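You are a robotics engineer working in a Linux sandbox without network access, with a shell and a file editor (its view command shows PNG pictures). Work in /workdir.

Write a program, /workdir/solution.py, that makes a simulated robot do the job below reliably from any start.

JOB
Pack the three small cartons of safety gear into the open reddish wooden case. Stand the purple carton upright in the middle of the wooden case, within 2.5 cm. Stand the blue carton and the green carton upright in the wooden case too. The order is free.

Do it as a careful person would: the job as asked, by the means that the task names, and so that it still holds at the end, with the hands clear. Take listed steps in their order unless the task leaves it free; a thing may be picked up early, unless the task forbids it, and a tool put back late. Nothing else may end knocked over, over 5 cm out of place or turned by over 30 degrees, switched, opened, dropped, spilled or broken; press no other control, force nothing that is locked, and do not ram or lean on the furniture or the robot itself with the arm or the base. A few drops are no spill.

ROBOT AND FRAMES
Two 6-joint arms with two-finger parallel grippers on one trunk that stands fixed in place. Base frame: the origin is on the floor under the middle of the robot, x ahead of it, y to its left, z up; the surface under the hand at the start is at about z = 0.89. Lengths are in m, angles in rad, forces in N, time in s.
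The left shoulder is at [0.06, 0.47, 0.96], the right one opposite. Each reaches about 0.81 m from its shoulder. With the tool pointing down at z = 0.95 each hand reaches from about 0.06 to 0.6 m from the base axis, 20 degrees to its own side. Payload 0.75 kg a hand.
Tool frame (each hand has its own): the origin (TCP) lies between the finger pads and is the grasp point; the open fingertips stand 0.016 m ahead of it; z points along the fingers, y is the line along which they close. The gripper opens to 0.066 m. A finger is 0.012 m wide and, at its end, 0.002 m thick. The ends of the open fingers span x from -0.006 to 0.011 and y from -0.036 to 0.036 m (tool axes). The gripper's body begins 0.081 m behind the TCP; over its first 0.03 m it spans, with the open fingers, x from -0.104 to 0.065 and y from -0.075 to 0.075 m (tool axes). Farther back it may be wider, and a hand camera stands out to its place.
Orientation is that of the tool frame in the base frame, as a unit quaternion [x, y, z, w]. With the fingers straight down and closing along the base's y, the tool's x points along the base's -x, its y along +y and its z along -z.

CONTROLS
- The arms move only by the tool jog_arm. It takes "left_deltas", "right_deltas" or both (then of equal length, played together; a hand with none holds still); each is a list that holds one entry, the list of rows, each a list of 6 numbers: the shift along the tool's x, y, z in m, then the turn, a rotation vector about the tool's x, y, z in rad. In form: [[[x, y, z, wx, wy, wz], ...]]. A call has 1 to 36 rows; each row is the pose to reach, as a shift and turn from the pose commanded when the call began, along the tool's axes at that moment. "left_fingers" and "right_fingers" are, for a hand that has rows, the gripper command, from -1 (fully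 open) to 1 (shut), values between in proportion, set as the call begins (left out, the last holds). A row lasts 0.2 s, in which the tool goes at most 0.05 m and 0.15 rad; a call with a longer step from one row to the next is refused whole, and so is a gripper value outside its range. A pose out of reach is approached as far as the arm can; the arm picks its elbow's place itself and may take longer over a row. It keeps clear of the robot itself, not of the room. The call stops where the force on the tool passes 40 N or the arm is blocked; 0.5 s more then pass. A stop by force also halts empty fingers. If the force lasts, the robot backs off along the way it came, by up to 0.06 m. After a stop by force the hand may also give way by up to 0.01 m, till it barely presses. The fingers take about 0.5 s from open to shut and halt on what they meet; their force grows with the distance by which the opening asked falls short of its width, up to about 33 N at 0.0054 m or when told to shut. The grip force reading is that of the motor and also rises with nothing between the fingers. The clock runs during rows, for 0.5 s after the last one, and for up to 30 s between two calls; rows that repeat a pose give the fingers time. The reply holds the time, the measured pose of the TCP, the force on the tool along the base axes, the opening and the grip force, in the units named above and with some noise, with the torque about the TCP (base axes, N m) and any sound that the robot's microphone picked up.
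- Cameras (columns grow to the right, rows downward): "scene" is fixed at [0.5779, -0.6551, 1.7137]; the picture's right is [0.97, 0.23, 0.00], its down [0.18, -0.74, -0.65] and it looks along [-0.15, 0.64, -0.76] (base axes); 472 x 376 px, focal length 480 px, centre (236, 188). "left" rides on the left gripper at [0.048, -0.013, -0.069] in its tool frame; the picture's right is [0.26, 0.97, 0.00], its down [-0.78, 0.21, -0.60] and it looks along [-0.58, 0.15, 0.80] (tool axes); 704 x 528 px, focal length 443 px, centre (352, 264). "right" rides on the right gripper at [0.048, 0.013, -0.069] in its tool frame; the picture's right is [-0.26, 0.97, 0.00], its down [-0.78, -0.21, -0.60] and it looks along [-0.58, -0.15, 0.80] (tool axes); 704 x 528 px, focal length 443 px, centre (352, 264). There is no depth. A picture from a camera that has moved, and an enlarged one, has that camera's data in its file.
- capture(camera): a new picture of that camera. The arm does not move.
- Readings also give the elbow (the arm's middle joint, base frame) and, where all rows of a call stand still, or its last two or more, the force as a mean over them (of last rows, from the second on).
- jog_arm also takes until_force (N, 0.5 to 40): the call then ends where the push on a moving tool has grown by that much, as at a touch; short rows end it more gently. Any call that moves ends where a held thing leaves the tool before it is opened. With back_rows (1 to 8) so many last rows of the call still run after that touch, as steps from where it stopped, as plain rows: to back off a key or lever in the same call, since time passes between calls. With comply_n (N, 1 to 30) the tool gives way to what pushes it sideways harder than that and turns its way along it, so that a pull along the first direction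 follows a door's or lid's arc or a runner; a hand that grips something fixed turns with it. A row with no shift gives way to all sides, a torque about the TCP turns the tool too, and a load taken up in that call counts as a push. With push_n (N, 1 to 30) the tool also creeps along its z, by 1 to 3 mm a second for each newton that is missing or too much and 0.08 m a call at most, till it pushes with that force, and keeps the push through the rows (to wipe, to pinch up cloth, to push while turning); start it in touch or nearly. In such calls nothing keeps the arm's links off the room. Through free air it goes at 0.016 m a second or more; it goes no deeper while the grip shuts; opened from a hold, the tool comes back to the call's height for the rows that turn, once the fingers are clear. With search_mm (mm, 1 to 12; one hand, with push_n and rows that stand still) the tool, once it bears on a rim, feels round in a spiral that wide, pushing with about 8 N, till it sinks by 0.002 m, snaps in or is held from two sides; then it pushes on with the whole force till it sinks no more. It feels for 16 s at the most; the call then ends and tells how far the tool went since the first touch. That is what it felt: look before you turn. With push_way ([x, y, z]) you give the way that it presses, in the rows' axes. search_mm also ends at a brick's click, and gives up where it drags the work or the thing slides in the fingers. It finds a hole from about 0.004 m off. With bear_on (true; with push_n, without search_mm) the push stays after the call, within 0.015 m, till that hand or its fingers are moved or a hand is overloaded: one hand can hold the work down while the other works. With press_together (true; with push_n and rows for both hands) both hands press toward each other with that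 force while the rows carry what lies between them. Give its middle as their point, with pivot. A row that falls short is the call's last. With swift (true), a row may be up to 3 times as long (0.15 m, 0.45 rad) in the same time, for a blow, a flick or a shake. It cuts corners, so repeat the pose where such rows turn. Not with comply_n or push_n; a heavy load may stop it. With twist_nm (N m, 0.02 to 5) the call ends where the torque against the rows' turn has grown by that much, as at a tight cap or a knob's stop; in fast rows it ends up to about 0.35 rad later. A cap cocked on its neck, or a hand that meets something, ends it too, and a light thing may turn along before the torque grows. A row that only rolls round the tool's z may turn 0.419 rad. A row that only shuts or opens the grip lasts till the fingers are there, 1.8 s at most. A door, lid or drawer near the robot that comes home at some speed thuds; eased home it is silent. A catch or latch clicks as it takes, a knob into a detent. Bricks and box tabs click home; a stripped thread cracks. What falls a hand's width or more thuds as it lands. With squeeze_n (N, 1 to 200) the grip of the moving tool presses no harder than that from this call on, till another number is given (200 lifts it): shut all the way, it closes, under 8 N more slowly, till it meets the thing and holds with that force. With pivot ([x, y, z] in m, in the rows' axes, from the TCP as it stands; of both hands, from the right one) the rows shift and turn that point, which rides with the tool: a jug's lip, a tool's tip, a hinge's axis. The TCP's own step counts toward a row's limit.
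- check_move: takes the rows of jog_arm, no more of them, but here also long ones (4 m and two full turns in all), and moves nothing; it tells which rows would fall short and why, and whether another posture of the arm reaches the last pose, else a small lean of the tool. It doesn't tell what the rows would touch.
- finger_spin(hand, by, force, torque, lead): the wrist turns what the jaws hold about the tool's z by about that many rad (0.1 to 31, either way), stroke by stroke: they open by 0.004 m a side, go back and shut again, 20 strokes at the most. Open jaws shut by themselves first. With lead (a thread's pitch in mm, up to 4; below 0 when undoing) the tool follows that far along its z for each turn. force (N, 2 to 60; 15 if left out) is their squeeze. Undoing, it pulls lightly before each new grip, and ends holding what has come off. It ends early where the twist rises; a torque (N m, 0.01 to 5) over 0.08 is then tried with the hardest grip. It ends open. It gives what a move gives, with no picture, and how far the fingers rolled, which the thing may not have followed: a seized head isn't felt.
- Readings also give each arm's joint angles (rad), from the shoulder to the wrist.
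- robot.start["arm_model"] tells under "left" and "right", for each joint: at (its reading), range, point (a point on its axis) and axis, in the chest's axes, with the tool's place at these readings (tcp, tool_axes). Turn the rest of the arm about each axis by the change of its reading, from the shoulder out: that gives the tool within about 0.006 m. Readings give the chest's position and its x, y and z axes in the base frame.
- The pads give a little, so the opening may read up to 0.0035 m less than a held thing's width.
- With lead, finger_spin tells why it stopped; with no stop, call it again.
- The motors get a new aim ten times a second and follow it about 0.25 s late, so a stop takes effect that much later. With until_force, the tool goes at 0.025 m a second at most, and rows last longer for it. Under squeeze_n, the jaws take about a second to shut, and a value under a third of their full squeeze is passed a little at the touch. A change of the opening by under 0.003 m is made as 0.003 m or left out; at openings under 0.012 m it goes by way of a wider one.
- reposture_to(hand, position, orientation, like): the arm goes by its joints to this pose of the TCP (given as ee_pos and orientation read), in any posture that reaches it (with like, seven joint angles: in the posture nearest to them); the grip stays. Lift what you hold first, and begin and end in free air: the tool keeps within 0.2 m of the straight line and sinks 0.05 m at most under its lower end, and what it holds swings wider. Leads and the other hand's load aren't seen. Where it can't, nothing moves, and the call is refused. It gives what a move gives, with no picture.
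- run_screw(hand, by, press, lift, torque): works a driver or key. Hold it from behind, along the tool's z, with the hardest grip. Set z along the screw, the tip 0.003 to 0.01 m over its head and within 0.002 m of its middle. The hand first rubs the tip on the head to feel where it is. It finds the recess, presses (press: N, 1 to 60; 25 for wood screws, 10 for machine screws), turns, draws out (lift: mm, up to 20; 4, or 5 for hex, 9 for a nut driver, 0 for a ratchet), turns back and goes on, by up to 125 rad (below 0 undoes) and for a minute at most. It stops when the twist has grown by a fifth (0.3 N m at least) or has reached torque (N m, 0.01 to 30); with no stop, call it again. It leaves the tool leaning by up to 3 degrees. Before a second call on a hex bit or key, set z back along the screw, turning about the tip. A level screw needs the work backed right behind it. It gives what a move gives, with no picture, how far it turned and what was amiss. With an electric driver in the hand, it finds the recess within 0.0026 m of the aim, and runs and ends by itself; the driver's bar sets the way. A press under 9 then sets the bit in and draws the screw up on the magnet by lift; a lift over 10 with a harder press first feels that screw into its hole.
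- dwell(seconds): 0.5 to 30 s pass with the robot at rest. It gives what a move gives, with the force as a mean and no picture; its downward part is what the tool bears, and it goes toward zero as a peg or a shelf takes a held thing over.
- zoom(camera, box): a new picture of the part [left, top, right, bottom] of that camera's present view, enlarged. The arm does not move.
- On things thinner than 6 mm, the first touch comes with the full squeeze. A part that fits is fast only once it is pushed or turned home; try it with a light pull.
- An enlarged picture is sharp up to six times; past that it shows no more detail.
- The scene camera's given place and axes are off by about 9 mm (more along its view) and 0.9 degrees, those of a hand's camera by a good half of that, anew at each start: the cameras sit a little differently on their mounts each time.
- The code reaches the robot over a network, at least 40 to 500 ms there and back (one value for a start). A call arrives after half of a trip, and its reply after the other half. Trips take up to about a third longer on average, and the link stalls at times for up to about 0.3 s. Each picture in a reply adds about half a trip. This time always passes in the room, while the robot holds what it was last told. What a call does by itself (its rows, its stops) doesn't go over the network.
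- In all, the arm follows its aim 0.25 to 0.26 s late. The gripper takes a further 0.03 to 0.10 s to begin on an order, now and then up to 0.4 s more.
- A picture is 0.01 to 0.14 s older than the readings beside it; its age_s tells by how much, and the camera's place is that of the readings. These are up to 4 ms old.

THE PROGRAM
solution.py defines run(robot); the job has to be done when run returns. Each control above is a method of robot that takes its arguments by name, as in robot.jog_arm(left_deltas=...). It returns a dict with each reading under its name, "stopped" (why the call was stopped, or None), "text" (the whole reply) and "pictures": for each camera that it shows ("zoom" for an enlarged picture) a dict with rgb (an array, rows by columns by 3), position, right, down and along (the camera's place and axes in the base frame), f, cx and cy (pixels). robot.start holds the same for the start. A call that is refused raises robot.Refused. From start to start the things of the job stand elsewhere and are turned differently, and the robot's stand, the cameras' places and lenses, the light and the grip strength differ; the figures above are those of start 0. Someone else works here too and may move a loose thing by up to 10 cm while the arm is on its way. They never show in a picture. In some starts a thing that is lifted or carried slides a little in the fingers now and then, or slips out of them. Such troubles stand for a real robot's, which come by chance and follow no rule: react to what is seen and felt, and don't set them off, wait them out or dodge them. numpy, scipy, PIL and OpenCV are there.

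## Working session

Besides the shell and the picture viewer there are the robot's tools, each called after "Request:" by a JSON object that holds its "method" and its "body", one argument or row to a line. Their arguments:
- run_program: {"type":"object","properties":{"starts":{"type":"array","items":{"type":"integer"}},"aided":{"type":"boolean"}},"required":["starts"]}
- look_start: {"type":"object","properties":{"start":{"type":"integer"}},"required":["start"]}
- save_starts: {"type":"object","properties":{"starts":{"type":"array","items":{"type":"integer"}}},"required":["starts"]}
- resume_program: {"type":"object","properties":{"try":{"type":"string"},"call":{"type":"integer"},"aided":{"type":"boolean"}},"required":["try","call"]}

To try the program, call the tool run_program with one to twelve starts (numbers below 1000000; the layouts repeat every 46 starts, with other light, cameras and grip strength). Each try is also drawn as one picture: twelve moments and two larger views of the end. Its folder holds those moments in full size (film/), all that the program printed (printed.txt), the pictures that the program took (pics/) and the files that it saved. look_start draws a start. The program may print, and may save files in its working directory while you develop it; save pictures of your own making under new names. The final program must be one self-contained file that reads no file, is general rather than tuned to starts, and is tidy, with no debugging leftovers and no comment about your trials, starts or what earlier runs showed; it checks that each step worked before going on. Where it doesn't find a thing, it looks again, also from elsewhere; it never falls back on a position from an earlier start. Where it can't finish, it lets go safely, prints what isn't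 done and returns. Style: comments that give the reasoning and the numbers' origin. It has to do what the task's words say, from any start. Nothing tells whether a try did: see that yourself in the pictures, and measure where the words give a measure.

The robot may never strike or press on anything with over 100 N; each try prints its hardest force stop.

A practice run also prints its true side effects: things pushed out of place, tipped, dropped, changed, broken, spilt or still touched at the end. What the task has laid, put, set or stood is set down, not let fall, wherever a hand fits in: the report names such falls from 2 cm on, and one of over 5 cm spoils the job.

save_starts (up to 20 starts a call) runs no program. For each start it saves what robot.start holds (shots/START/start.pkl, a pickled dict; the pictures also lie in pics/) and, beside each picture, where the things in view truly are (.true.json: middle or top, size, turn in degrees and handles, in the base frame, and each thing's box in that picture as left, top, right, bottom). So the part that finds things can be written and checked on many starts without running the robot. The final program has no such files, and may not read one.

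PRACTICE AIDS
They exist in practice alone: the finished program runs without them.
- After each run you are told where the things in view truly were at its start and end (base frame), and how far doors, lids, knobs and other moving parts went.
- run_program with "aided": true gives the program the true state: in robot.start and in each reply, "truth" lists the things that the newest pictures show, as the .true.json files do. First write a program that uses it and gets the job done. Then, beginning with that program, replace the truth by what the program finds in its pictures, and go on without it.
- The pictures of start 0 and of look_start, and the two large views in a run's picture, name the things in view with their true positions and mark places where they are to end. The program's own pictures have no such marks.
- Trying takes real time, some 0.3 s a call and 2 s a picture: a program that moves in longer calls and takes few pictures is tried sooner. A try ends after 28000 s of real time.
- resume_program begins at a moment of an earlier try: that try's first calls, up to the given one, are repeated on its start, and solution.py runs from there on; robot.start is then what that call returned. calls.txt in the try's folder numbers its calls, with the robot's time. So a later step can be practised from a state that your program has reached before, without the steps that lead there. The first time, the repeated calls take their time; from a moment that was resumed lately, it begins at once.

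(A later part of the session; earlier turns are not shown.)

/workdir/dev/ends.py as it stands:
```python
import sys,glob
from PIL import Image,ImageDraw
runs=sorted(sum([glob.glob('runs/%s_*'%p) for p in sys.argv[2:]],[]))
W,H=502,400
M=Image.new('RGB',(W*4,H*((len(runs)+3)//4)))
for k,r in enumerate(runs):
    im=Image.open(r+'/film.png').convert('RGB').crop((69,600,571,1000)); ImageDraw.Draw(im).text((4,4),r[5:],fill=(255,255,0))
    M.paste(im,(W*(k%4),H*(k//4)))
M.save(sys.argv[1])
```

Request:
{"method": "run_program", "body": {
  "starts": [612,613,614,615,616,617,618,619,620,621,622,623]
}}

```text
start 612: the program ran to its end; ended at 209 s after 162 calls; force stops 0; side effects: none; picture: runs/082_start612/film.png
truly, at the start (base frame, m): box of mask filters middle [0.473, 0.129, 0.94], turned 90.0 degrees; cherry box top [0.68, 0.23, 0.9], turned 18.0 degrees; box of nitrile gloves middle [0.492, -0.074, 0.94], turned 43.0 degrees; box of lens wipes middle [0.378, 0.276, 0.94], turned -118.0 degrees; cherry box middle [0.68, 0.23, 0.925], turned 18.0 degrees
truly, at the end (base frame, m): box of mask filters middle [0.68, 0.231, 0.95], turned 138.0 degrees; cherry box top [0.68, 0.23, 0.9], turned 18.0 degrees; box of nitrile gloves middle [0.672, 0.153, 0.95], turned -177.0 degrees; box of lens wipes middle [0.618, 0.293, 0.95], turned 18.0 degrees; hex bolt middle [0.447, 0.698, 0.898], turned 40.0 degrees
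All cartons are packed.

start 613: the program ran to its end; ended at 260 s after 177 calls; force stops 0; side effects: none; picture: runs/082_start613/film.png
truly, at the start (base frame, m): box of mask filters middle [0.348, 0.282, 0.94], turned 90.0 degrees; cherry box top [0.564, 0.219, 0.9], turned 92.0 degrees; box of nitrile gloves middle [0.472, -0.018, 0.94], turned 11.0 degrees; box of lens wipes middle [0.485, 0.386, 0.94], turned -81.0 degrees; cherry box middle [0.564, 0.219, 0.925], turned 92.0 degrees; wrench middle [0.389, -0.73, 0.893], turned 20.0 degrees
truly, at the end (base frame, m): box of mask filters middle [0.563, 0.219, 0.95], turned 32.0 degrees; box of nitrile gloves middle [0.493, 0.254, 0.95], turned -162.0 degrees; box of lens wipes middle [0.643, 0.176, 0.95], turned -42.0 degrees; cherry box middle [0.564, 0.219, 0.925], turned 92.0 degrees; hex bolt middle [0.397, 0.698, 0.898], turned 40.0 degrees
All cartons are packed.

start 614: the program ran to its end; ended at 194 s after 163 calls; force stops 0; side effects: none; picture: runs/082_start614/film.png
truly, at the start (base frame, m): box of mask filters middle [0.335, -0.063, 0.94], turned 90.0 degrees; cherry box top [0.671, -0.181, 0.9], turned 108.0 degrees; box of nitrile gloves middle [0.355, -0.26, 0.94], turned -24.0 degrees; box of lens wipes middle [0.481, 0.105, 0.94], turned -29.0 degrees; cherry box middle [0.671, -0.181, 0.925], turned 108.0 degrees
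truly, at the end (base frame, m): box of mask filters middle [0.671, -0.179, 0.95], turned 18.0 degrees; cherry box top [0.671, -0.181, 0.9], turned 108.0 degrees; box of nitrile gloves middle [0.595, -0.164, 0.95], turned 47.0 degrees; box of lens wipes middle [0.609, -0.243, 0.95], turned -117.0 degrees; sanding blank middle [0.59, 0.465, 0.905], turned 70.0 degrees; hex bolt middle [0.397, 0.698, 0.898], turned 40.0 degrees
All cartons are packed.

start 615: the program ran to its end; ended at 184 s after 124 calls; force stops 0; side effects: none; picture: runs/082_start615/film.png
truly, at the start (base frame, m): box of mask filters middle [0.432, -0.328, 0.94], turned 90.0 degrees; cherry box top [0.676, -0.369, 0.9], turned 33.0 degrees; box of nitrile gloves middle [0.341, -0.464, 0.94], turned -7.0 degrees; box of lens wipes middle [0.398, -0.14, 0.94], turned -49.0 degrees; tailstock crank middle [0.377, 0.57, 1.191], turned to 0.0 degrees (shut 0.0, open 1440.0); cedar offcut middle [0.298, 0.55, 0.899], turned 87.0 degrees; hex bolt middle [0.397, 0.348, 0.898], turned 40.0 degrees; sanding blank middle [0.59, 0.27, 0.905], turned 70.0 degrees; cherry box middle [0.676, -0.369, 0.925], turned 33.0 degrees
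truly, at the end (base frame, m): box of mask filters middle [0.677, -0.368, 0.95], turned -12.0 degrees; cherry box top [0.676, -0.369, 0.9], turned 33.0 degrees; box of nitrile gloves middle [0.6, -0.324, 0.95], turned 32.0 degrees; box of lens wipes middle [0.679, -0.448, 0.95], turned -148.0 degrees; tailstock crank middle [0.377, 0.57, 1.191], turned to 0.0 degrees (shut 0.0, open 1440.0); hex bolt middle [0.397, 0.348, 0.898], turned 40.0 degrees; cedar offcut middle [0.298, 0.55, 0.899], turned 87.0 degrees; sanding blank middle [0.59, 0.27, 0.905], turned 70.0 degrees
truly, parts that move: tailstock crank turns from 0 (shut) to 1440 (open) degrees: 0 at the start, 0 to 0 on the way, 0 at the end
All cartons are packed.

start 616: the program ran to its end; ended at 364 s after 229 calls; force stops 0; side effects: none; picture: runs/082_start616/film.png
truly, at the start (base frame, m): box of mask filters middle [0.403, -0.013, 0.94], turned 90.0 degrees; cherry box top [0.628, 0.17, 0.9], turned -96.0 degrees; box of nitrile gloves middle [0.64, -0.018, 0.94], turned -174.0 degrees; box of lens wipes middle [0.411, 0.188, 0.94], turned -67.0 degrees; cherry box middle [0.628, 0.17, 0.925], turned -96.0 degrees
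truly, at the end (base frame, m): box of mask filters middle [0.628, 0.17, 0.95], turned 175.0 degrees; cherry box top [0.628, 0.17, 0.9], turned -96.0 degrees; box of nitrile gloves middle [0.553, 0.217, 0.95], turned 129.0 degrees; box of lens wipes middle [0.555, 0.138, 0.95], turned -36.0 degrees
The purple carton has slid by 0.066 m; it is set down to be taken anew.
Trying anew: the left arm was stopped in row 8 (left hand): the held thing left the tool; the commanded pose is now the measured one
All cartons are packed.

start 617: the program ran to its end; ended at 269 s after 199 calls; force stops 0; side effects: none; picture: runs/082_start617/film.png
truly, at the start (base frame, m): box of mask filters middle [0.381, -0.097, 0.94], turned 90.0 degrees; cherry box top [0.694, -0.116, 0.9], turned -65.0 degrees; box of nitrile gloves middle [0.335, -0.211, 0.94], turned 143.0 degrees; box of lens wipes middle [0.451, 0.179, 0.94], turned 125.0 degrees
truly, at the end (base frame, m): box of mask filters middle [0.695, -0.117, 0.95], turned -155.0 degrees; cherry box top [0.694, -0.116, 0.9], turned -65.0 degrees; box of nitrile gloves middle [0.614, -0.1, 0.95], turned -141.0 degrees; box of lens wipes middle [0.643, -0.193, 0.95], turned 10.0 degrees
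All cartons are packed.

start 618: the program ran to its end; ended at 143 s after 123 calls; force stops 0; side effects: none; picture: runs/082_start618/film.png
truly, at the start (base frame, m): box of mask filters middle [0.333, -0.01, 0.94], turned 90.0 degrees; cherry box top [0.647, 0.061, 0.9], turned 48.0 degrees; box of nitrile gloves middle [0.407, -0.083, 0.94], turned 129.0 degrees; box of lens wipes middle [0.46, 0.317, 0.94], turned 131.0 degrees; cherry box middle [0.647, 0.061, 0.925], turned 48.0 degrees
truly, at the end (base frame, m): box of mask filters middle [0.647, 0.061, 0.95], turned 139.0 degrees; cherry box top [0.647, 0.061, 0.9], turned 48.0 degrees; box of nitrile gloves middle [0.621, 0.136, 0.95], turned 153.0 degrees; box of lens wipes middle [0.559, 0.081, 0.95], turned 168.0 degrees; wrench middle [0.389, -0.73, 0.893], turned 20.0 degrees
All cartons are packed.

start 619: the program ran to its end; ended at 135 s after 123 calls; force stops 0; side effects: none; picture: runs/082_start619/film.png
truly, at the start (base frame, m): box of mask filters middle [0.393, 0.055, 0.94], turned 90.0 degrees; cherry box top [0.689, 0.09, 0.9], turned 5.0 degrees; box of nitrile gloves middle [0.39, -0.075, 0.94], turned 150.0 degrees; box of lens wipes middle [0.515, 0.277, 0.94], turned -21.0 degrees
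truly, at the end (base frame, m): box of mask filters middle [0.69, 0.087, 0.95], turned 126.0 degrees; box of nitrile gloves middle [0.656, 0.026, 0.95], turned 156.0 degrees; box of lens wipes middle [0.643, 0.163, 0.95], turned 5.0 degrees
All cartons are packed.

start 620: the program ran to its end; ended at 156 s after 125 calls; force stops 0; side effects: none; picture: runs/082_start620/film.png
truly, at the start (base frame, m): box of mask filters middle [0.294, -0.063, 0.94], turned 90.0 degrees; cherry box top [0.577, -0.04, 0.9], turned 5.0 degrees; box of nitrile gloves middle [0.378, -0.109, 0.94], turned -136.0 degrees; box of lens wipes middle [0.414, 0.18, 0.94], turned 76.0 degrees; cherry box middle [0.577, -0.04, 0.925], turned 5.0 degrees
truly, at the end (base frame, m): box of mask filters middle [0.577, -0.04, 0.95], turned 125.0 degrees; cherry box top [0.577, -0.04, 0.9], turned 5.0 degrees; box of nitrile gloves middle [0.552, -0.12, 0.95], turned 169.0 degrees; box of lens wipes middle [0.528, 0.036, 0.95], turned -174.0 degrees; wrench middle [0.389, -0.73, 0.893], turned 20.0 degrees
All cartons are packed.

start 621: the program ran to its end; ended at 246 s after 194 calls; force stops 0; side effects: none; picture: runs/082_start621/film.png
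truly, at the start (base frame, m): box of mask filters middle [0.291, 0.131, 0.94], turned 90.0 degrees; cherry box top [0.612, 0.145, 0.9], turned 23.0 degrees; box of nitrile gloves middle [0.413, -0.08, 0.94], turned -156.0 degrees; box of lens wipes middle [0.32, 0.303, 0.94], turned -59.0 degrees; cherry box middle [0.612, 0.145, 0.925], turned 23.0 degrees
truly, at the end (base frame, m): box of mask filters middle [0.614, 0.145, 0.95], turned 143.0 degrees; cherry box top [0.612, 0.145, 0.9], turned 23.0 degrees; box of nitrile gloves middle [0.625, 0.225, 0.95], turned -51.0 degrees; box of lens wipes middle [0.547, 0.202, 0.95], turned 24.0 degrees
The blue carton has slid by 0.023 m; it is set down to be taken anew.
All cartons are packed.

start 622: the program ran to its end; ended at 199 s after 167 calls; force stops 0; side effects: none; picture: runs/082_start622/film.png
truly, at the start (base frame, m): box of mask filters middle [0.344, 0.044, 0.94], turned 90.0 degrees; cherry box top [0.619, 0.123, 0.9], turned -128.0 degrees; box of nitrile gloves middle [0.446, -0.185, 0.94], turned -124.0 degrees; box of lens wipes middle [0.366, 0.135, 0.94], turned 164.0 degrees; cherry box middle [0.619, 0.123, 0.925], turned -128.0 degrees
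truly, at the end (base frame, m): box of mask filters middle [0.619, 0.132, 0.95], turned 172.0 degrees; box of nitrile gloves middle [0.591, 0.195, 0.95], turned -23.0 degrees; box of lens wipes middle [0.655, 0.059, 0.95], turned 127.0 degrees; sanding blank middle [0.564, 0.62, 0.905], turned 70.0 degrees
All cartons are packed.

start 623: the program ran to its end; ended at 207 s after 164 calls; force stops 0; side effects: none; picture: runs/082_start623/film.png
truly, at the start (base frame, m): box of mask filters middle [0.389, -0.214, 0.94], turned 90.0 degrees; cherry box top [0.664, -0.287, 0.9], turned 91.0 degrees; box of nitrile gloves middle [0.418, -0.348, 0.94], turned 84.0 degrees; box of lens wipes middle [0.527, 0.087, 0.94], turned -46.0 degrees; cherry box middle [0.664, -0.287, 0.925], turned 91.0 degrees
truly, at the end (base frame, m): box of mask filters middle [0.664, -0.287, 0.95], turned -164.0 degrees; box of nitrile gloves middle [0.586, -0.328, 0.95], turned 91.0 degrees; box of lens wipes middle [0.593, -0.248, 0.95], turned -164.0 degrees
All cartons are packed.
```

```bash
cd /workdir && python dev/ends.py dev/a.png 082 && cp runs/082_start616/film.png dev/b.png
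```

```text
(no output)
```

View /workdir/dev/a.png

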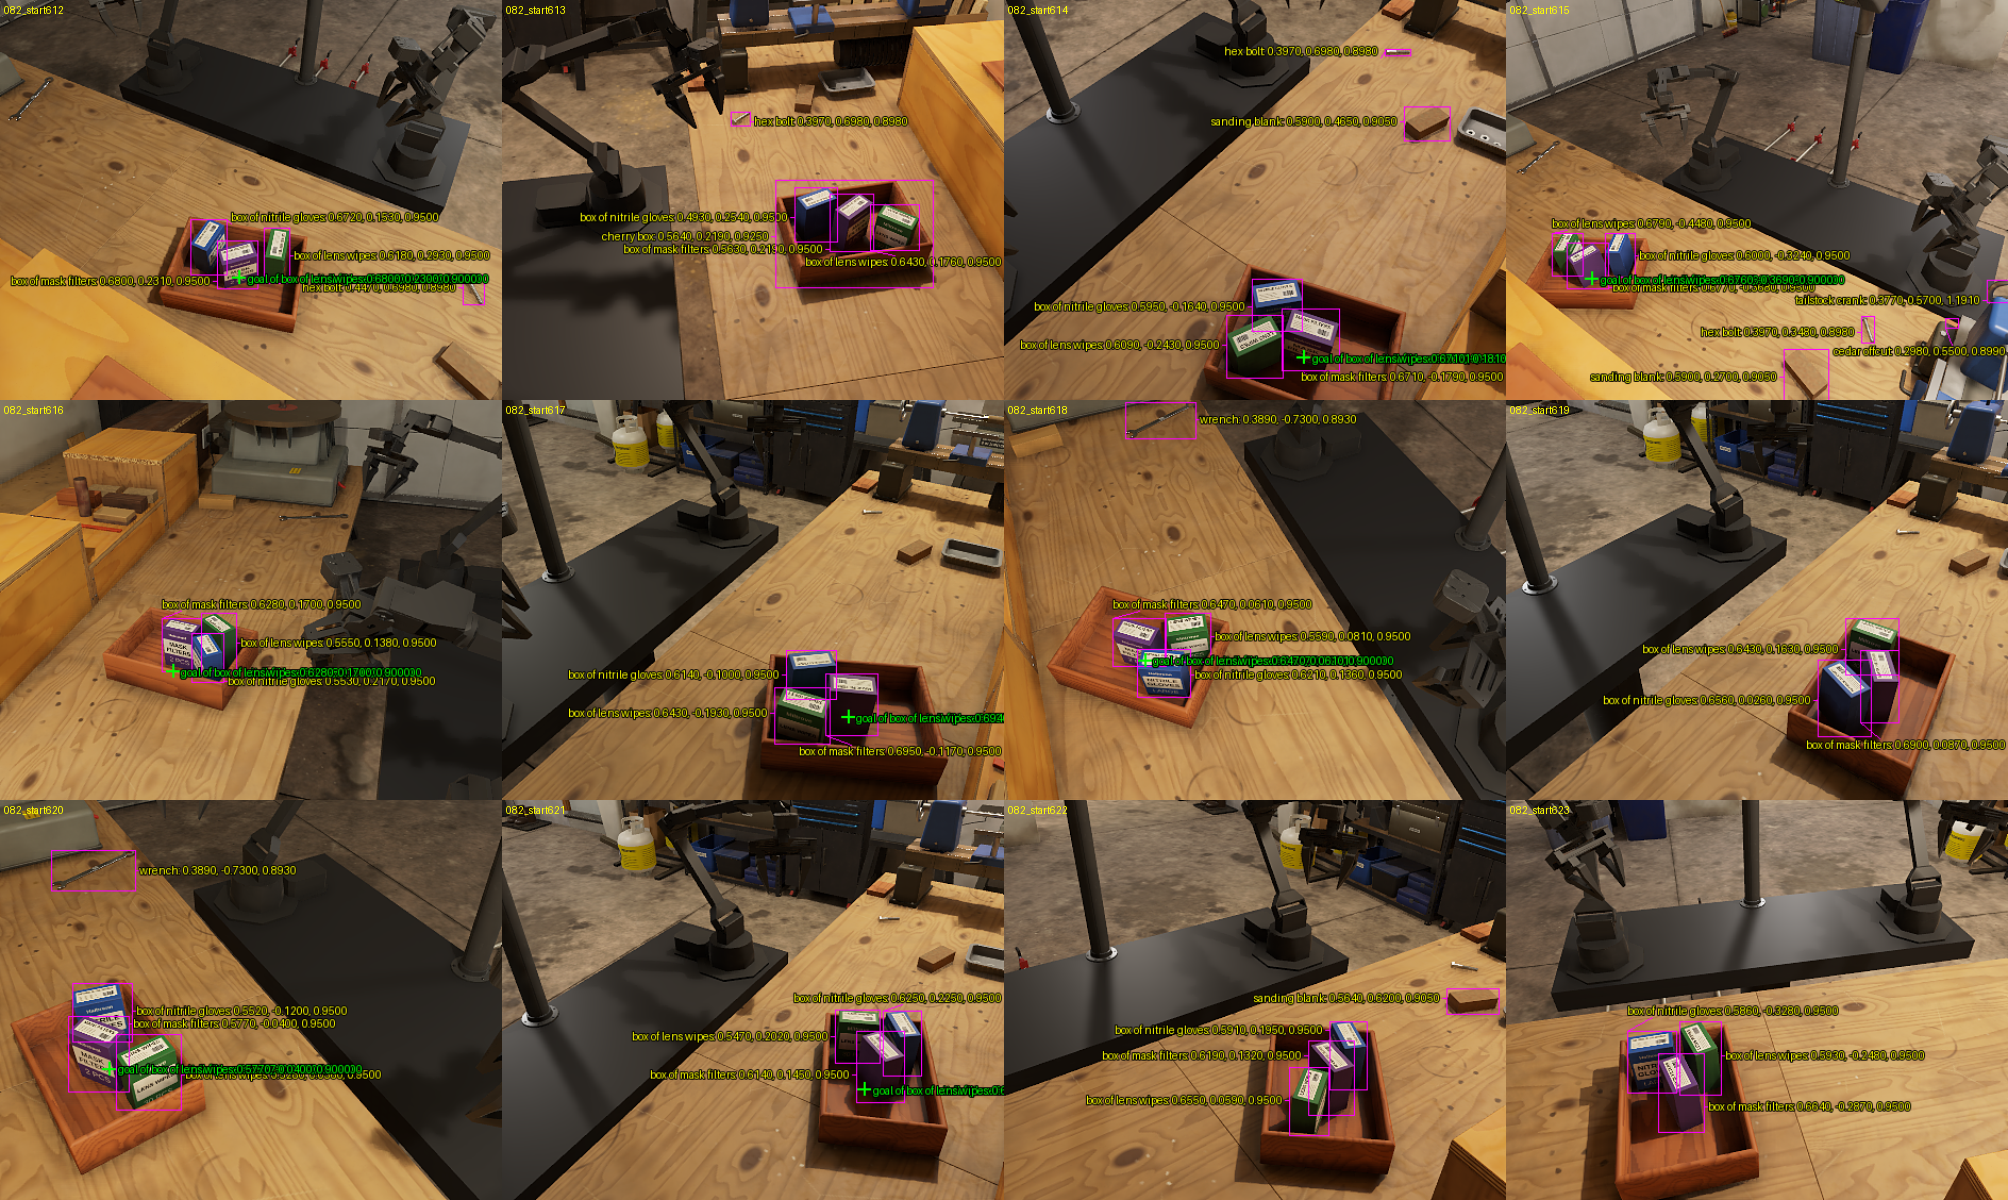

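View /workdir/dev/b.png

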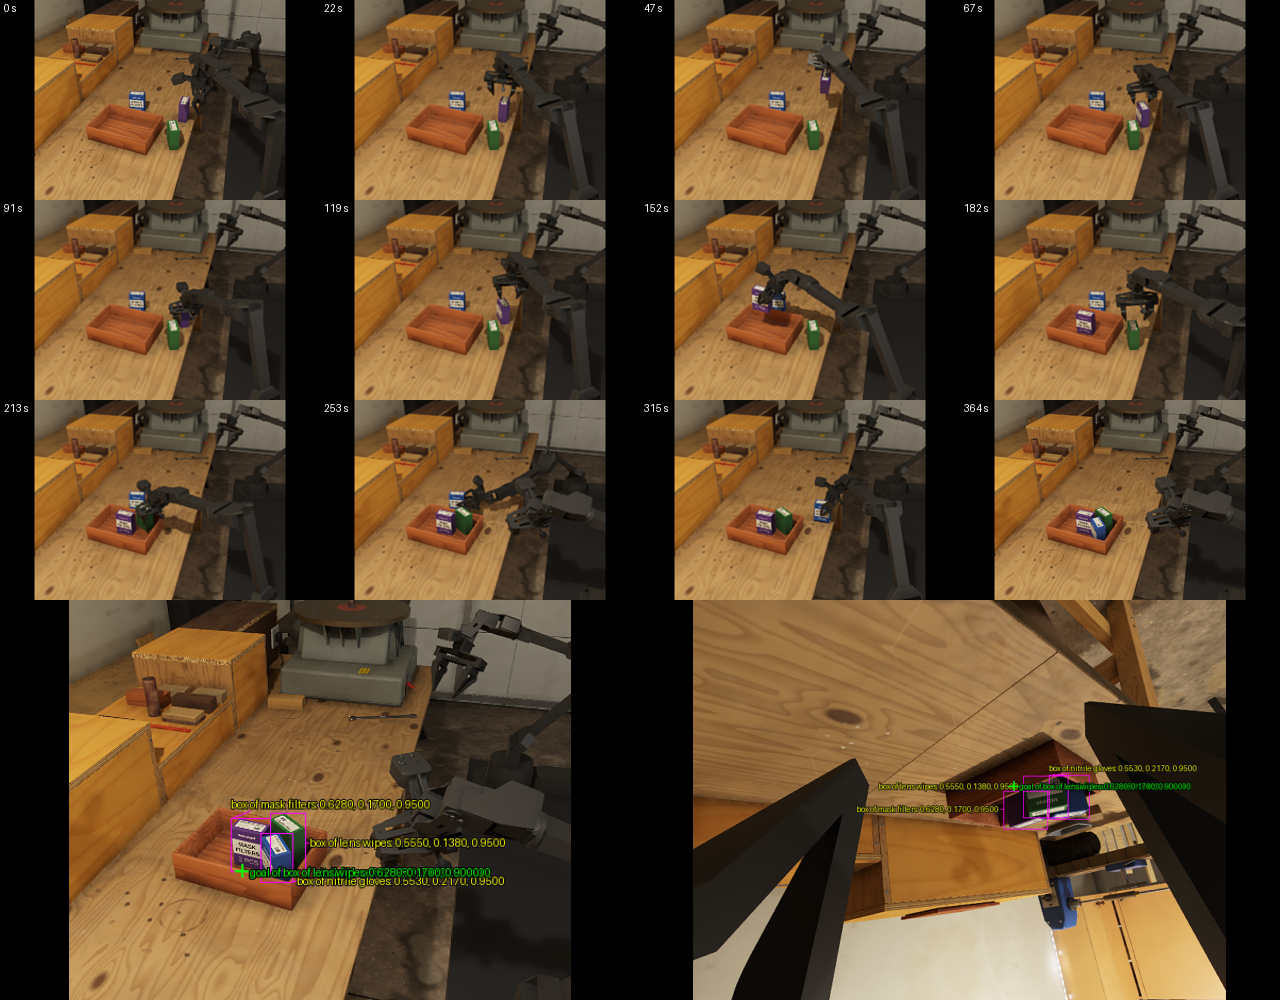

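Request:
{"method": "run_program", "body": {
  "starts": [624,625,626,627,628,629,630,631,632,633,634,635]
}}

```text
start 624: the program ran to its end; ended at 178 s after 130 calls; force stops 0; side effects: none; picture: runs/083_start624/film.png
truly, at the start (base frame, m): box of mask filters middle [0.288, 0.039, 0.94], turned 90.0 degrees; cherry box top [0.613, 0.066, 0.9], turned 5.0 degrees; box of nitrile gloves middle [0.405, -0.189, 0.94], turned -78.0 degrees; box of lens wipes middle [0.306, 0.275, 0.94], turned -150.0 degrees; cherry box middle [0.613, 0.066, 0.925], turned 5.0 degrees
truly, at the end (base frame, m): box of mask filters middle [0.612, 0.064, 0.95], turned 125.0 degrees; cherry box top [0.613, 0.066, 0.9], turned 5.0 degrees; box of nitrile gloves middle [0.578, -0.016, 0.95], turned -131.0 degrees; box of lens wipes middle [0.567, 0.14, 0.95], turned -175.0 degrees; sanding blank middle [0.513, 0.62, 0.905], turned 70.0 degrees
All cartons are packed.

start 625: the program ran to its end; ended at 245 s after 160 calls; force stops 0; side effects: none; picture: runs/083_start625/film.png
truly, at the start (base frame, m): box of mask filters middle [0.384, -0.028, 0.94], turned 90.0 degrees; cherry box top [0.681, 0.124, 0.9], turned 131.0 degrees; box of nitrile gloves middle [0.53, -0.152, 0.94], turned 153.0 degrees; box of lens wipes middle [0.33, 0.125, 0.94], turned 123.0 degrees
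truly, at the end (base frame, m): box of mask filters middle [0.679, 0.124, 0.95], turned 147.0 degrees; cherry box top [0.681, 0.124, 0.9], turned 131.0 degrees; box of nitrile gloves middle [0.709, 0.199, 0.95], turned -48.0 degrees; box of lens wipes middle [0.603, 0.108, 0.95], turned 132.0 degrees
All cartons are packed.

start 626: the program ran to its end; ended at 174 s after 128 calls; force stops 0; side effects: none; picture: runs/083_start626/film.png
truly, at the start (base frame, m): box of mask filters middle [0.382, -0.051, 0.94], turned 90.0 degrees; cherry box top [0.658, -0.124, 0.9], turned -9.0 degrees; box of nitrile gloves middle [0.378, -0.219, 0.94], turned -41.0 degrees; box of lens wipes middle [0.478, 0.137, 0.94], turned 174.0 degrees; cherry box middle [0.658, -0.124, 0.925], turned -9.0 degrees
truly, at the end (base frame, m): box of mask filters middle [0.658, -0.123, 0.95], turned 50.0 degrees; cherry box top [0.658, -0.124, 0.9], turned -9.0 degrees; box of nitrile gloves middle [0.607, -0.197, 0.95], turned -10.0 degrees; box of lens wipes middle [0.632, -0.033, 0.95], turned 156.0 degrees
truly, parts that move: tailstock crank turns from 0 (shut) to 1440 (open) degrees: 0 at the start, 0 to 0 on the way, 0 at the end
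All cartons are packed.

start 627: the program ran to its end; ended at 179 s after 123 calls; force stops 0; side effects: none; picture: runs/083_start627/film.png
truly, at the start (base frame, m): box of mask filters middle [0.315, -0.064, 0.94], turned 90.0 degrees; cherry box top [0.609, -0.016, 0.9], turned -13.0 degrees; box of nitrile gloves middle [0.478, -0.288, 0.94], turned -26.0 degrees; box of lens wipes middle [0.304, 0.126, 0.94], turned -140.0 degrees; cherry box middle [0.609, -0.016, 0.925], turned -13.0 degrees
truly, at the end (base frame, m): box of mask filters middle [0.608, -0.015, 0.95], turned 46.0 degrees; cherry box top [0.609, -0.016, 0.9], turned -13.0 degrees; box of nitrile gloves middle [0.622, -0.09, 0.95], turned 46.0 degrees; box of lens wipes middle [0.597, 0.058, 0.95], turned -14.0 degrees; sanding blank middle [0.59, 0.483, 0.905], turned 70.0 degrees; wrench middle [0.389, -0.68, 0.893], turned 20.0 degrees
All cartons are packed.

start 628: the program ran to its end; ended at 162 s after 122 calls; force stops 0; side effects: none; picture: runs/083_start628/film.png
truly, at the start (base frame, m): box of mask filters middle [0.319, 0.044, 0.94], turned 90.0 degrees; cherry box top [0.588, -0.014, 0.9], turned 138.0 degrees; box of nitrile gloves middle [0.322, -0.078, 0.94], turned 38.0 degrees; box of lens wipes middle [0.382, 0.054, 0.94], turned 88.0 degrees; cherry box middle [0.588, -0.014, 0.925], turned 138.0 degrees
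truly, at the end (base frame, m): box of mask filters middle [0.587, -0.017, 0.95], turned 139.0 degrees; cherry box top [0.588, -0.014, 0.9], turned 138.0 degrees; box of nitrile gloves middle [0.519, -0.059, 0.95], turned 49.0 degrees; box of lens wipes middle [0.634, 0.066, 0.95], turned 138.0 degrees; sanding blank middle [0.553, 0.52, 0.905], turned 70.0 degrees
All cartons are packed.

start 629: the program ran to its end; ended at 167 s after 130 calls; force stops 0; side effects: none; picture: runs/083_start629/film.png
truly, at the start (base frame, m): box of mask filters middle [0.305, -0.043, 0.94], turned 90.0 degrees; cherry box top [0.646, 0.118, 0.9], turned -171.0 degrees; box of nitrile gloves middle [0.307, -0.206, 0.94], turned 116.0 degrees; box of lens wipes middle [0.41, 0.088, 0.94], turned -27.0 degrees; cherry box middle [0.646, 0.118, 0.925], turned -171.0 degrees
truly, at the end (base frame, m): box of mask filters middle [0.633, 0.127, 0.95], turned 142.0 degrees; cherry box top [0.646, 0.118, 0.9], turned -171.0 degrees; box of nitrile gloves middle [0.666, 0.193, 0.95], turned 114.0 degrees; box of lens wipes middle [0.625, 0.053, 0.95], turned -6.0 degrees; wrench middle [0.389, -0.68, 0.893], turned 20.0 degrees
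Trying anew: the way to the purple carton's spot is not as planned
All cartons are packed.

start 630: the program ran to its end; ended at 153 s after 127 calls; force stops 0; side effects: none; picture: runs/083_start630/film.png
truly, at the start (base frame, m): box of mask filters middle [0.416, -0.103, 0.94], turned 90.0 degrees; cherry box top [0.591, -0.003, 0.9], turned 10.0 degrees; box of nitrile gloves middle [0.331, -0.093, 0.94], turned -167.0 degrees; box of lens wipes middle [0.376, 0.132, 0.94], turned 38.0 degrees; cherry box middle [0.591, -0.003, 0.925], turned 10.0 degrees
truly, at the end (base frame, m): box of mask filters middle [0.592, -0.003, 0.95], turned 131.0 degrees; cherry box top [0.591, -0.003, 0.9], turned 10.0 degrees; box of nitrile gloves middle [0.579, -0.097, 0.95], turned 174.0 degrees; box of lens wipes middle [0.609, 0.072, 0.95], turned -49.0 degrees; hex bolt middle [0.447, 0.698, 0.898], turned 40.0 degrees; sanding blank middle [0.589, 0.57, 0.905], turned 70.0 degrees
All cartons are packed.

start 631: the program ran to its end; ended at 187 s after 120 calls; force stops 0; side effects: none; picture: runs/083_start631/film.png
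truly, at the start (base frame, m): box of mask filters middle [0.396, 0.146, 0.94], turned 90.0 degrees; cherry box top [0.605, 0.02, 0.9], turned 86.0 degrees; box of nitrile gloves middle [0.33, -0.083, 0.94], turned -13.0 degrees; box of lens wipes middle [0.468, 0.355, 0.94], turned -73.0 degrees; cherry box middle [0.605, 0.02, 0.925], turned 86.0 degrees
truly, at the end (base frame, m): box of mask filters middle [0.605, 0.018, 0.95], turned 147.0 degrees; cherry box top [0.605, 0.02, 0.9], turned 86.0 degrees; box of nitrile gloves middle [0.53, -0.014, 0.95], turned -18.0 degrees; box of lens wipes middle [0.529, 0.066, 0.95], turned -48.0 degrees
All cartons are packed.

start 632: the program ran to its end; ended at 186 s after 120 calls; force stops 0; side effects: none; picture: runs/083_start632/film.png
truly, at the start (base frame, m): box of mask filters middle [0.267, 0.021, 0.94], turned 90.0 degrees; cherry box top [0.47, 0.097, 0.9], turned -133.0 degrees; box of nitrile gloves middle [0.332, -0.169, 0.94], turned -134.0 degrees; box of lens wipes middle [0.266, 0.17, 0.94], turned 90.0 degrees; cherry box middle [0.47, 0.097, 0.925], turned -133.0 degrees
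truly, at the end (base frame, m): box of mask filters middle [0.472, 0.098, 0.95], turned 122.0 degrees; cherry box top [0.47, 0.097, 0.9], turned -133.0 degrees; box of nitrile gloves middle [0.494, 0.02, 0.95], turned -134.0 degrees; box of lens wipes middle [0.392, 0.115, 0.95], turned 121.0 degrees; sanding blank middle [0.446, 0.62, 0.905], turned 70.0 degrees; cherry box middle [0.47, 0.097, 0.925], turned -133.0 degrees
All cartons are packed.

start 633: the program ran to its end; ended at 177 s after 121 calls; force stops 0; side effects: none; picture: runs/083_start633/film.png
truly, at the start (base frame, m): box of mask filters middle [0.464, -0.011, 0.94], turned 90.0 degrees; cherry box top [0.672, -0.048, 0.9], turned 2.0 degrees; box of nitrile gloves middle [0.391, -0.341, 0.94], turned 30.0 degrees; box of lens wipes middle [0.35, 0.0, 0.94], turned -160.0 degrees; hex bolt middle [0.447, 0.648, 0.898], turned 40.0 degrees; cedar offcut middle [0.348, 0.85, 0.899], turned 87.0 degrees; sanding blank middle [0.64, 0.435, 0.905], turned 70.0 degrees; cherry box middle [0.672, -0.048, 0.925], turned 2.0 degrees
truly, at the end (base frame, m): box of mask filters middle [0.663, -0.055, 0.95], turned 17.0 degrees; box of nitrile gloves middle [0.633, -0.127, 0.95], turned 17.0 degrees; box of lens wipes middle [0.642, 0.022, 0.95], turned 137.0 degrees; hex bolt middle [0.447, 0.648, 0.898], turned 40.0 degrees; sanding blank middle [0.64, 0.435, 0.905], turned 70.0 degrees
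All cartons are packed.

start 634: the program ran to its end; ended at 168 s after 123 calls; force stops 0; side effects: none; picture: runs/083_start634/film.png
truly, at the start (base frame, m): box of mask filters middle [0.375, 0.143, 0.94], turned 90.0 degrees; cherry box top [0.693, 0.081, 0.9], turned -167.0 degrees; box of nitrile gloves middle [0.427, -0.101, 0.94], turned 89.0 degrees; box of lens wipes middle [0.281, 0.062, 0.94], turned -177.0 degrees
truly, at the end (base frame, m): box of mask filters middle [0.693, 0.081, 0.95], turned 133.0 degrees; cherry box top [0.693, 0.081, 0.9], turned -167.0 degrees; box of nitrile gloves middle [0.677, -0.025, 0.95], turned 13.0 degrees; box of lens wipes middle [0.636, 0.149, 0.95], turned -167.0 degrees; wrench middle [0.389, -0.68, 0.893], turned 20.0 degrees; sanding blank middle [0.59, 0.585, 0.905], turned 70.0 degrees
All cartons are packed.

start 635: the program ran to its end; ended at 155 s after 123 calls; force stops 0; side effects: none; picture: runs/083_start635/film.png
truly, at the start (base frame, m): box of mask filters middle [0.361, 0.177, 0.94], turned 90.0 degrees; cherry box top [0.728, 0.165, 0.9], turned 79.0 degrees; box of nitrile gloves middle [0.495, -0.026, 0.94], turned 178.0 degrees; box of lens wipes middle [0.495, 0.203, 0.94], turned 87.0 degrees
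truly, at the end (base frame, m): box of mask filters middle [0.728, 0.162, 0.95], turned 168.0 degrees; cherry box top [0.728, 0.165, 0.9], turned 79.0 degrees; box of nitrile gloves middle [0.67, 0.227, 0.95], turned -176.0 degrees; box of lens wipes middle [0.639, 0.131, 0.95], turned 154.0 degrees
All cartons are packed.
```

Request:
{"method": "run_program", "body": {
  "starts": [636,637,638,639,640,641,642,643,644,645,646]
}}

```text
start 636: the program ran to its end; ended at 163 s after 131 calls; force stops 0; side effects: none; picture: runs/084_start636/film.png
truly, at the start (base frame, m): box of mask filters middle [0.353, -0.055, 0.94], turned 90.0 degrees; cherry box top [0.537, 0.077, 0.9], turned -162.0 degrees; box of nitrile gloves middle [0.395, -0.195, 0.94], turned -117.0 degrees; box of lens wipes middle [0.351, 0.145, 0.94], turned 74.0 degrees; cherry box middle [0.537, 0.077, 0.925], turned -162.0 degrees
truly, at the end (base frame, m): box of mask filters middle [0.535, 0.075, 0.95], turned 122.0 degrees; cherry box top [0.537, 0.077, 0.9], turned -162.0 degrees; box of nitrile gloves middle [0.525, -0.01, 0.95], turned -163.0 degrees; box of lens wipes middle [0.551, 0.156, 0.95], turned -57.0 degrees
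All cartons are packed.

start 637: the program ran to its end; ended at 200 s after 125 calls; force stops 0; side effects: none; picture: runs/084_start637/film.png
truly, at the start (base frame, m): box of mask filters middle [0.304, -0.012, 0.94], turned 90.0 degrees; cherry box top [0.602, -0.05, 0.9], turned 180.0 degrees; box of nitrile gloves middle [0.373, -0.152, 0.94], turned -89.0 degrees; box of lens wipes middle [0.373, 0.083, 0.94], turned -70.0 degrees; cherry box middle [0.602, -0.05, 0.925], turned 180.0 degrees
truly, at the end (base frame, m): box of mask filters middle [0.594, -0.04, 0.95], turned -1.0 degrees; cherry box top [0.602, -0.05, 0.9], turned 179.0 degrees; box of nitrile gloves middle [0.612, -0.119, 0.95], turned -151.0 degrees; box of lens wipes middle [0.56, 0.028, 0.95], turned -16.0 degrees; sanding blank middle [0.59, 0.581, 0.905], turned 70.0 degrees
All cartons are packed.

start 638: the program ran to its end; ended at 265 s after 160 calls; force stops 0; side effects: none; picture: runs/084_start638/film.png
truly, at the start (base frame, m): box of mask filters middle [0.426, -0.155, 0.94], turned 90.0 degrees; cherry box top [0.722, -0.19, 0.9], turned 80.0 degrees; box of nitrile gloves middle [0.38, -0.327, 0.94], turned 116.0 degrees; box of lens wipes middle [0.426, 0.123, 0.94], turned -20.0 degrees; cherry box middle [0.722, -0.19, 0.925], turned 80.0 degrees
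truly, at the end (base frame, m): box of mask filters middle [0.722, -0.186, 0.95], turned 20.0 degrees; cherry box top [0.722, -0.19, 0.9], turned 80.0 degrees; box of nitrile gloves middle [0.638, -0.216, 0.95], turned -145.0 degrees; box of lens wipes middle [0.668, -0.139, 0.95], turned -175.0 degrees; sanding blank middle [0.64, 0.453, 0.905], turned 70.0 degrees
All cartons are packed.

start 639: the program ran to its end; ended at 160 s after 125 calls; force stops 0; side effects: none; picture: runs/084_start639/film.png
truly, at the start (base frame, m): box of mask filters middle [0.304, 0.089, 0.94], turned 90.0 degrees; cherry box top [0.639, 0.003, 0.9], turned 124.0 degrees; box of nitrile gloves middle [0.368, -0.034, 0.94], turned -113.0 degrees; box of lens wipes middle [0.381, 0.086, 0.94], turned 153.0 degrees; cherry box middle [0.639, 0.003, 0.925], turned 124.0 degrees
truly, at the end (base frame, m): box of mask filters middle [0.633, 0.015, 0.95], turned 125.0 degrees; cherry box top [0.639, 0.003, 0.9], turned 124.0 degrees; box of nitrile gloves middle [0.596, -0.075, 0.95], turned -146.0 degrees; box of lens wipes middle [0.552, -0.012, 0.95], turned 125.0 degrees; sanding blank middle [0.59, 0.556, 0.905], turned 70.0 degrees
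All cartons are packed.

start 640: the program ran to its end; ended at 352 s after 296 calls; force stops 0; side effects: none; picture: runs/084_start640/film.png
truly, at the start (base frame, m): box of mask filters middle [0.35, -0.252, 0.94], turned 90.0 degrees; cherry box top [0.668, -0.169, 0.9], turned -89.0 degrees; box of nitrile gloves middle [0.394, -0.346, 0.94], turned 82.0 degrees; box of lens wipes middle [0.419, -0.022, 0.94], turned -38.0 degrees; hex bolt middle [0.397, 0.648, 0.898], turned 40.0 degrees; sanding blank middle [0.59, 0.39, 0.905], turned 70.0 degrees; hex nut middle [0.686, 0.426, 0.899], turned 1.0 degrees; hex nut middle [0.719, 0.429, 0.899], turned -1.0 degrees; screw tray middle [0.73, 0.45, 0.905], turned 4.0 degrees; cherry box middle [0.668, -0.169, 0.925], turned -89.0 degrees; hex nut middle [0.75, 0.425, 0.898], turned 2.0 degrees; wrench middle [0.389, -0.78, 0.893], turned 20.0 degrees
truly, at the end (base frame, m): box of mask filters middle [0.667, -0.168, 0.95], turned -178.0 degrees; cherry box top [0.668, -0.169, 0.9], turned -89.0 degrees; box of nitrile gloves middle [0.596, -0.131, 0.95], turned 31.0 degrees; box of lens wipes middle [0.59, -0.21, 0.95], turned -134.0 degrees; sanding blank middle [0.59, 0.39, 0.905], turned 70.0 degrees
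Trying anew: the way to the purple carton's spot is not as planned
The purple carton has slid by 0.042 m; it is set down to be taken anew.
The green carton has slid by 0.028 m; it is set down to be taken anew.
Trying anew: the way to the green carton's spot is not as planned
Trying anew: the way to the green carton's spot is not as planned
Trying anew: the way to the green carton's spot is not as planned
All cartons are packed.

start 641: the program ran to its end; ended at 257 s after 169 calls; force stops 0; side effects: none; picture: runs/084_start641/film.png
truly, at the start (base frame, m): box of mask filters middle [0.561, 0.007, 0.94], turned 90.0 degrees; cherry box top [0.701, 0.207, 0.9], turned 179.0 degrees; box of nitrile gloves middle [0.378, 0.013, 0.94], turned -67.0 degrees; box of lens wipes middle [0.384, 0.327, 0.94], turned 132.0 degrees
truly, at the end (base frame, m): box of mask filters middle [0.698, 0.204, 0.95], turned 180.0 degrees; box of nitrile gloves middle [0.663, 0.278, 0.95], turned 0.0 degrees; box of lens wipes middle [0.662, 0.137, 0.95], turned 180.0 degrees
All cartons are packed.

start 642: the program ran to its end; ended at 261 s after 176 calls; force stops 0; side effects: none; picture: runs/084_start642/film.png
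truly, at the start (base frame, m): box of mask filters middle [0.313, -0.226, 0.94], turned 90.0 degrees; cherry box top [0.671, -0.321, 0.9], turned -88.0 degrees; box of nitrile gloves middle [0.457, -0.359, 0.94], turned 71.0 degrees; box of lens wipes middle [0.414, -0.043, 0.94], turned -5.0 degrees; tailstock crank middle [0.377, 0.67, 1.191], turned to 0.0 degrees (shut 0.0, open 1440.0); hex bolt middle [0.397, 0.448, 0.898], turned 40.0 degrees; cedar offcut middle [0.298, 0.65, 0.899], turned 87.0 degrees; sanding blank middle [0.622, 0.32, 0.905], turned 70.0 degrees
truly, at the end (base frame, m): box of mask filters middle [0.67, -0.32, 0.95], turned 18.0 degrees; cherry box top [0.671, -0.321, 0.9], turned -88.0 degrees; box of nitrile gloves middle [0.601, -0.283, 0.95], turned 17.0 degrees; box of lens wipes middle [0.594, -0.363, 0.95], turned 93.0 degrees; hex bolt middle [0.397, 0.448, 0.898], turned 40.0 degrees; tailstock crank middle [0.377, 0.67, 1.191], turned to 0.0 degrees (shut 0.0, open 1440.0); sanding blank middle [0.622, 0.32, 0.905], turned 70.0 degrees
truly, parts that move: tailstock crank turns from 0 (shut) to 1440 (open) degrees: 0 at the start, 0 to 0 on the way, 0 at the end
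The purple carton has slid by 0.046 m; it is set down to be taken anew.
The purple carton has slid by 0.066 m; it is set down to be taken anew.
All cartons are packed.

start 643: the program ran to its end; ended at 164 s after 126 calls; force stops 0; side effects: none; picture: runs/084_start643/film.png
truly, at the start (base frame, m): box of mask filters middle [0.354, 0.001, 0.94], turned 90.0 degrees; cherry box top [0.539, 0.04, 0.9], turned 89.0 degrees; box of nitrile gloves middle [0.463, -0.131, 0.94], turned -171.0 degrees; box of lens wipes middle [0.424, 0.202, 0.94], turned 108.0 degrees; cherry box middle [0.539, 0.04, 0.925], turned 89.0 degrees
truly, at the end (base frame, m): box of mask filters middle [0.539, 0.042, 0.95], turned 135.0 degrees; cherry box top [0.539, 0.04, 0.9], turned 89.0 degrees; box of nitrile gloves middle [0.459, 0.002, 0.95], turned -92.0 degrees; box of lens wipes middle [0.611, 0.069, 0.95], turned 104.0 degrees; hex bolt middle [0.447, 0.698, 0.898], turned 40.0 degrees
All cartons are packed.

start 644: the program ran to its end; ended at 159 s after 125 calls; force stops 0; side effects: none; picture: runs/084_start644/film.png
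truly, at the start (base frame, m): box of mask filters middle [0.468, -0.217, 0.94], turned 90.0 degrees; cherry box top [0.673, -0.096, 0.9], turned 133.0 degrees; box of nitrile gloves middle [0.359, -0.194, 0.94], turned -100.0 degrees; box of lens wipes middle [0.445, -0.003, 0.94], turned 68.0 degrees; cherry box middle [0.673, -0.096, 0.925], turned 133.0 degrees
truly, at the end (base frame, m): box of mask filters middle [0.673, -0.094, 0.95], turned 42.0 degrees; cherry box top [0.673, -0.096, 0.9], turned 133.0 degrees; box of nitrile gloves middle [0.581, -0.113, 0.95], turned -123.0 degrees; box of lens wipes middle [0.647, -0.185, 0.95], turned 27.0 degrees; sanding blank middle [0.64, 0.432, 0.905], turned 70.0 degrees
All cartons are packed.

start 645: the program ran to its end; ended at 143 s after 123 calls; force stops 0; side effects: none; picture: runs/084_start645/film.png
truly, at the start (base frame, m): box of mask filters middle [0.427, 0.184, 0.94], turned 90.0 degrees; cherry box top [0.635, 0.111, 0.9], turned 177.0 degrees; box of nitrile gloves middle [0.367, -0.168, 0.94], turned 94.0 degrees; box of lens wipes middle [0.339, 0.159, 0.94], turned 75.0 degrees; cherry box middle [0.635, 0.111, 0.925], turned 177.0 degrees
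truly, at the end (base frame, m): box of mask filters middle [0.634, 0.108, 0.95], turned 132.0 degrees; cherry box top [0.635, 0.111, 0.9], turned 177.0 degrees; box of nitrile gloves middle [0.591, 0.038, 0.95], turned 176.0 degrees; box of lens wipes middle [0.601, 0.191, 0.95], turned 177.0 degrees
All cartons are packed.

start 646: the program ran to its end; ended at 204 s after 163 calls; force stops 0; side effects: none; picture: runs/084_start646/film.png
truly, at the start (base frame, m): box of mask filters middle [0.353, 0.04, 0.94], turned 90.0 degrees; cherry box top [0.595, 0.016, 0.9], turned -159.0 degrees; box of nitrile gloves middle [0.484, -0.228, 0.94], turned -160.0 degrees; box of lens wipes middle [0.41, 0.06, 0.94], turned 90.0 degrees; cherry box middle [0.595, 0.016, 0.925], turned -159.0 degrees
truly, at the end (base frame, m): box of mask filters middle [0.596, 0.018, 0.95], turned -68.0 degrees; box of nitrile gloves middle [0.582, -0.063, 0.95], turned -159.0 degrees; box of lens wipes middle [0.521, 0.074, 0.95], turned 97.0 degrees; wrench middle [0.389, -0.68, 0.893], turned 20.0 degrees; sanding blank middle [0.59, 0.51, 0.905], turned 70.0 degrees
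All cartons are packed.
```

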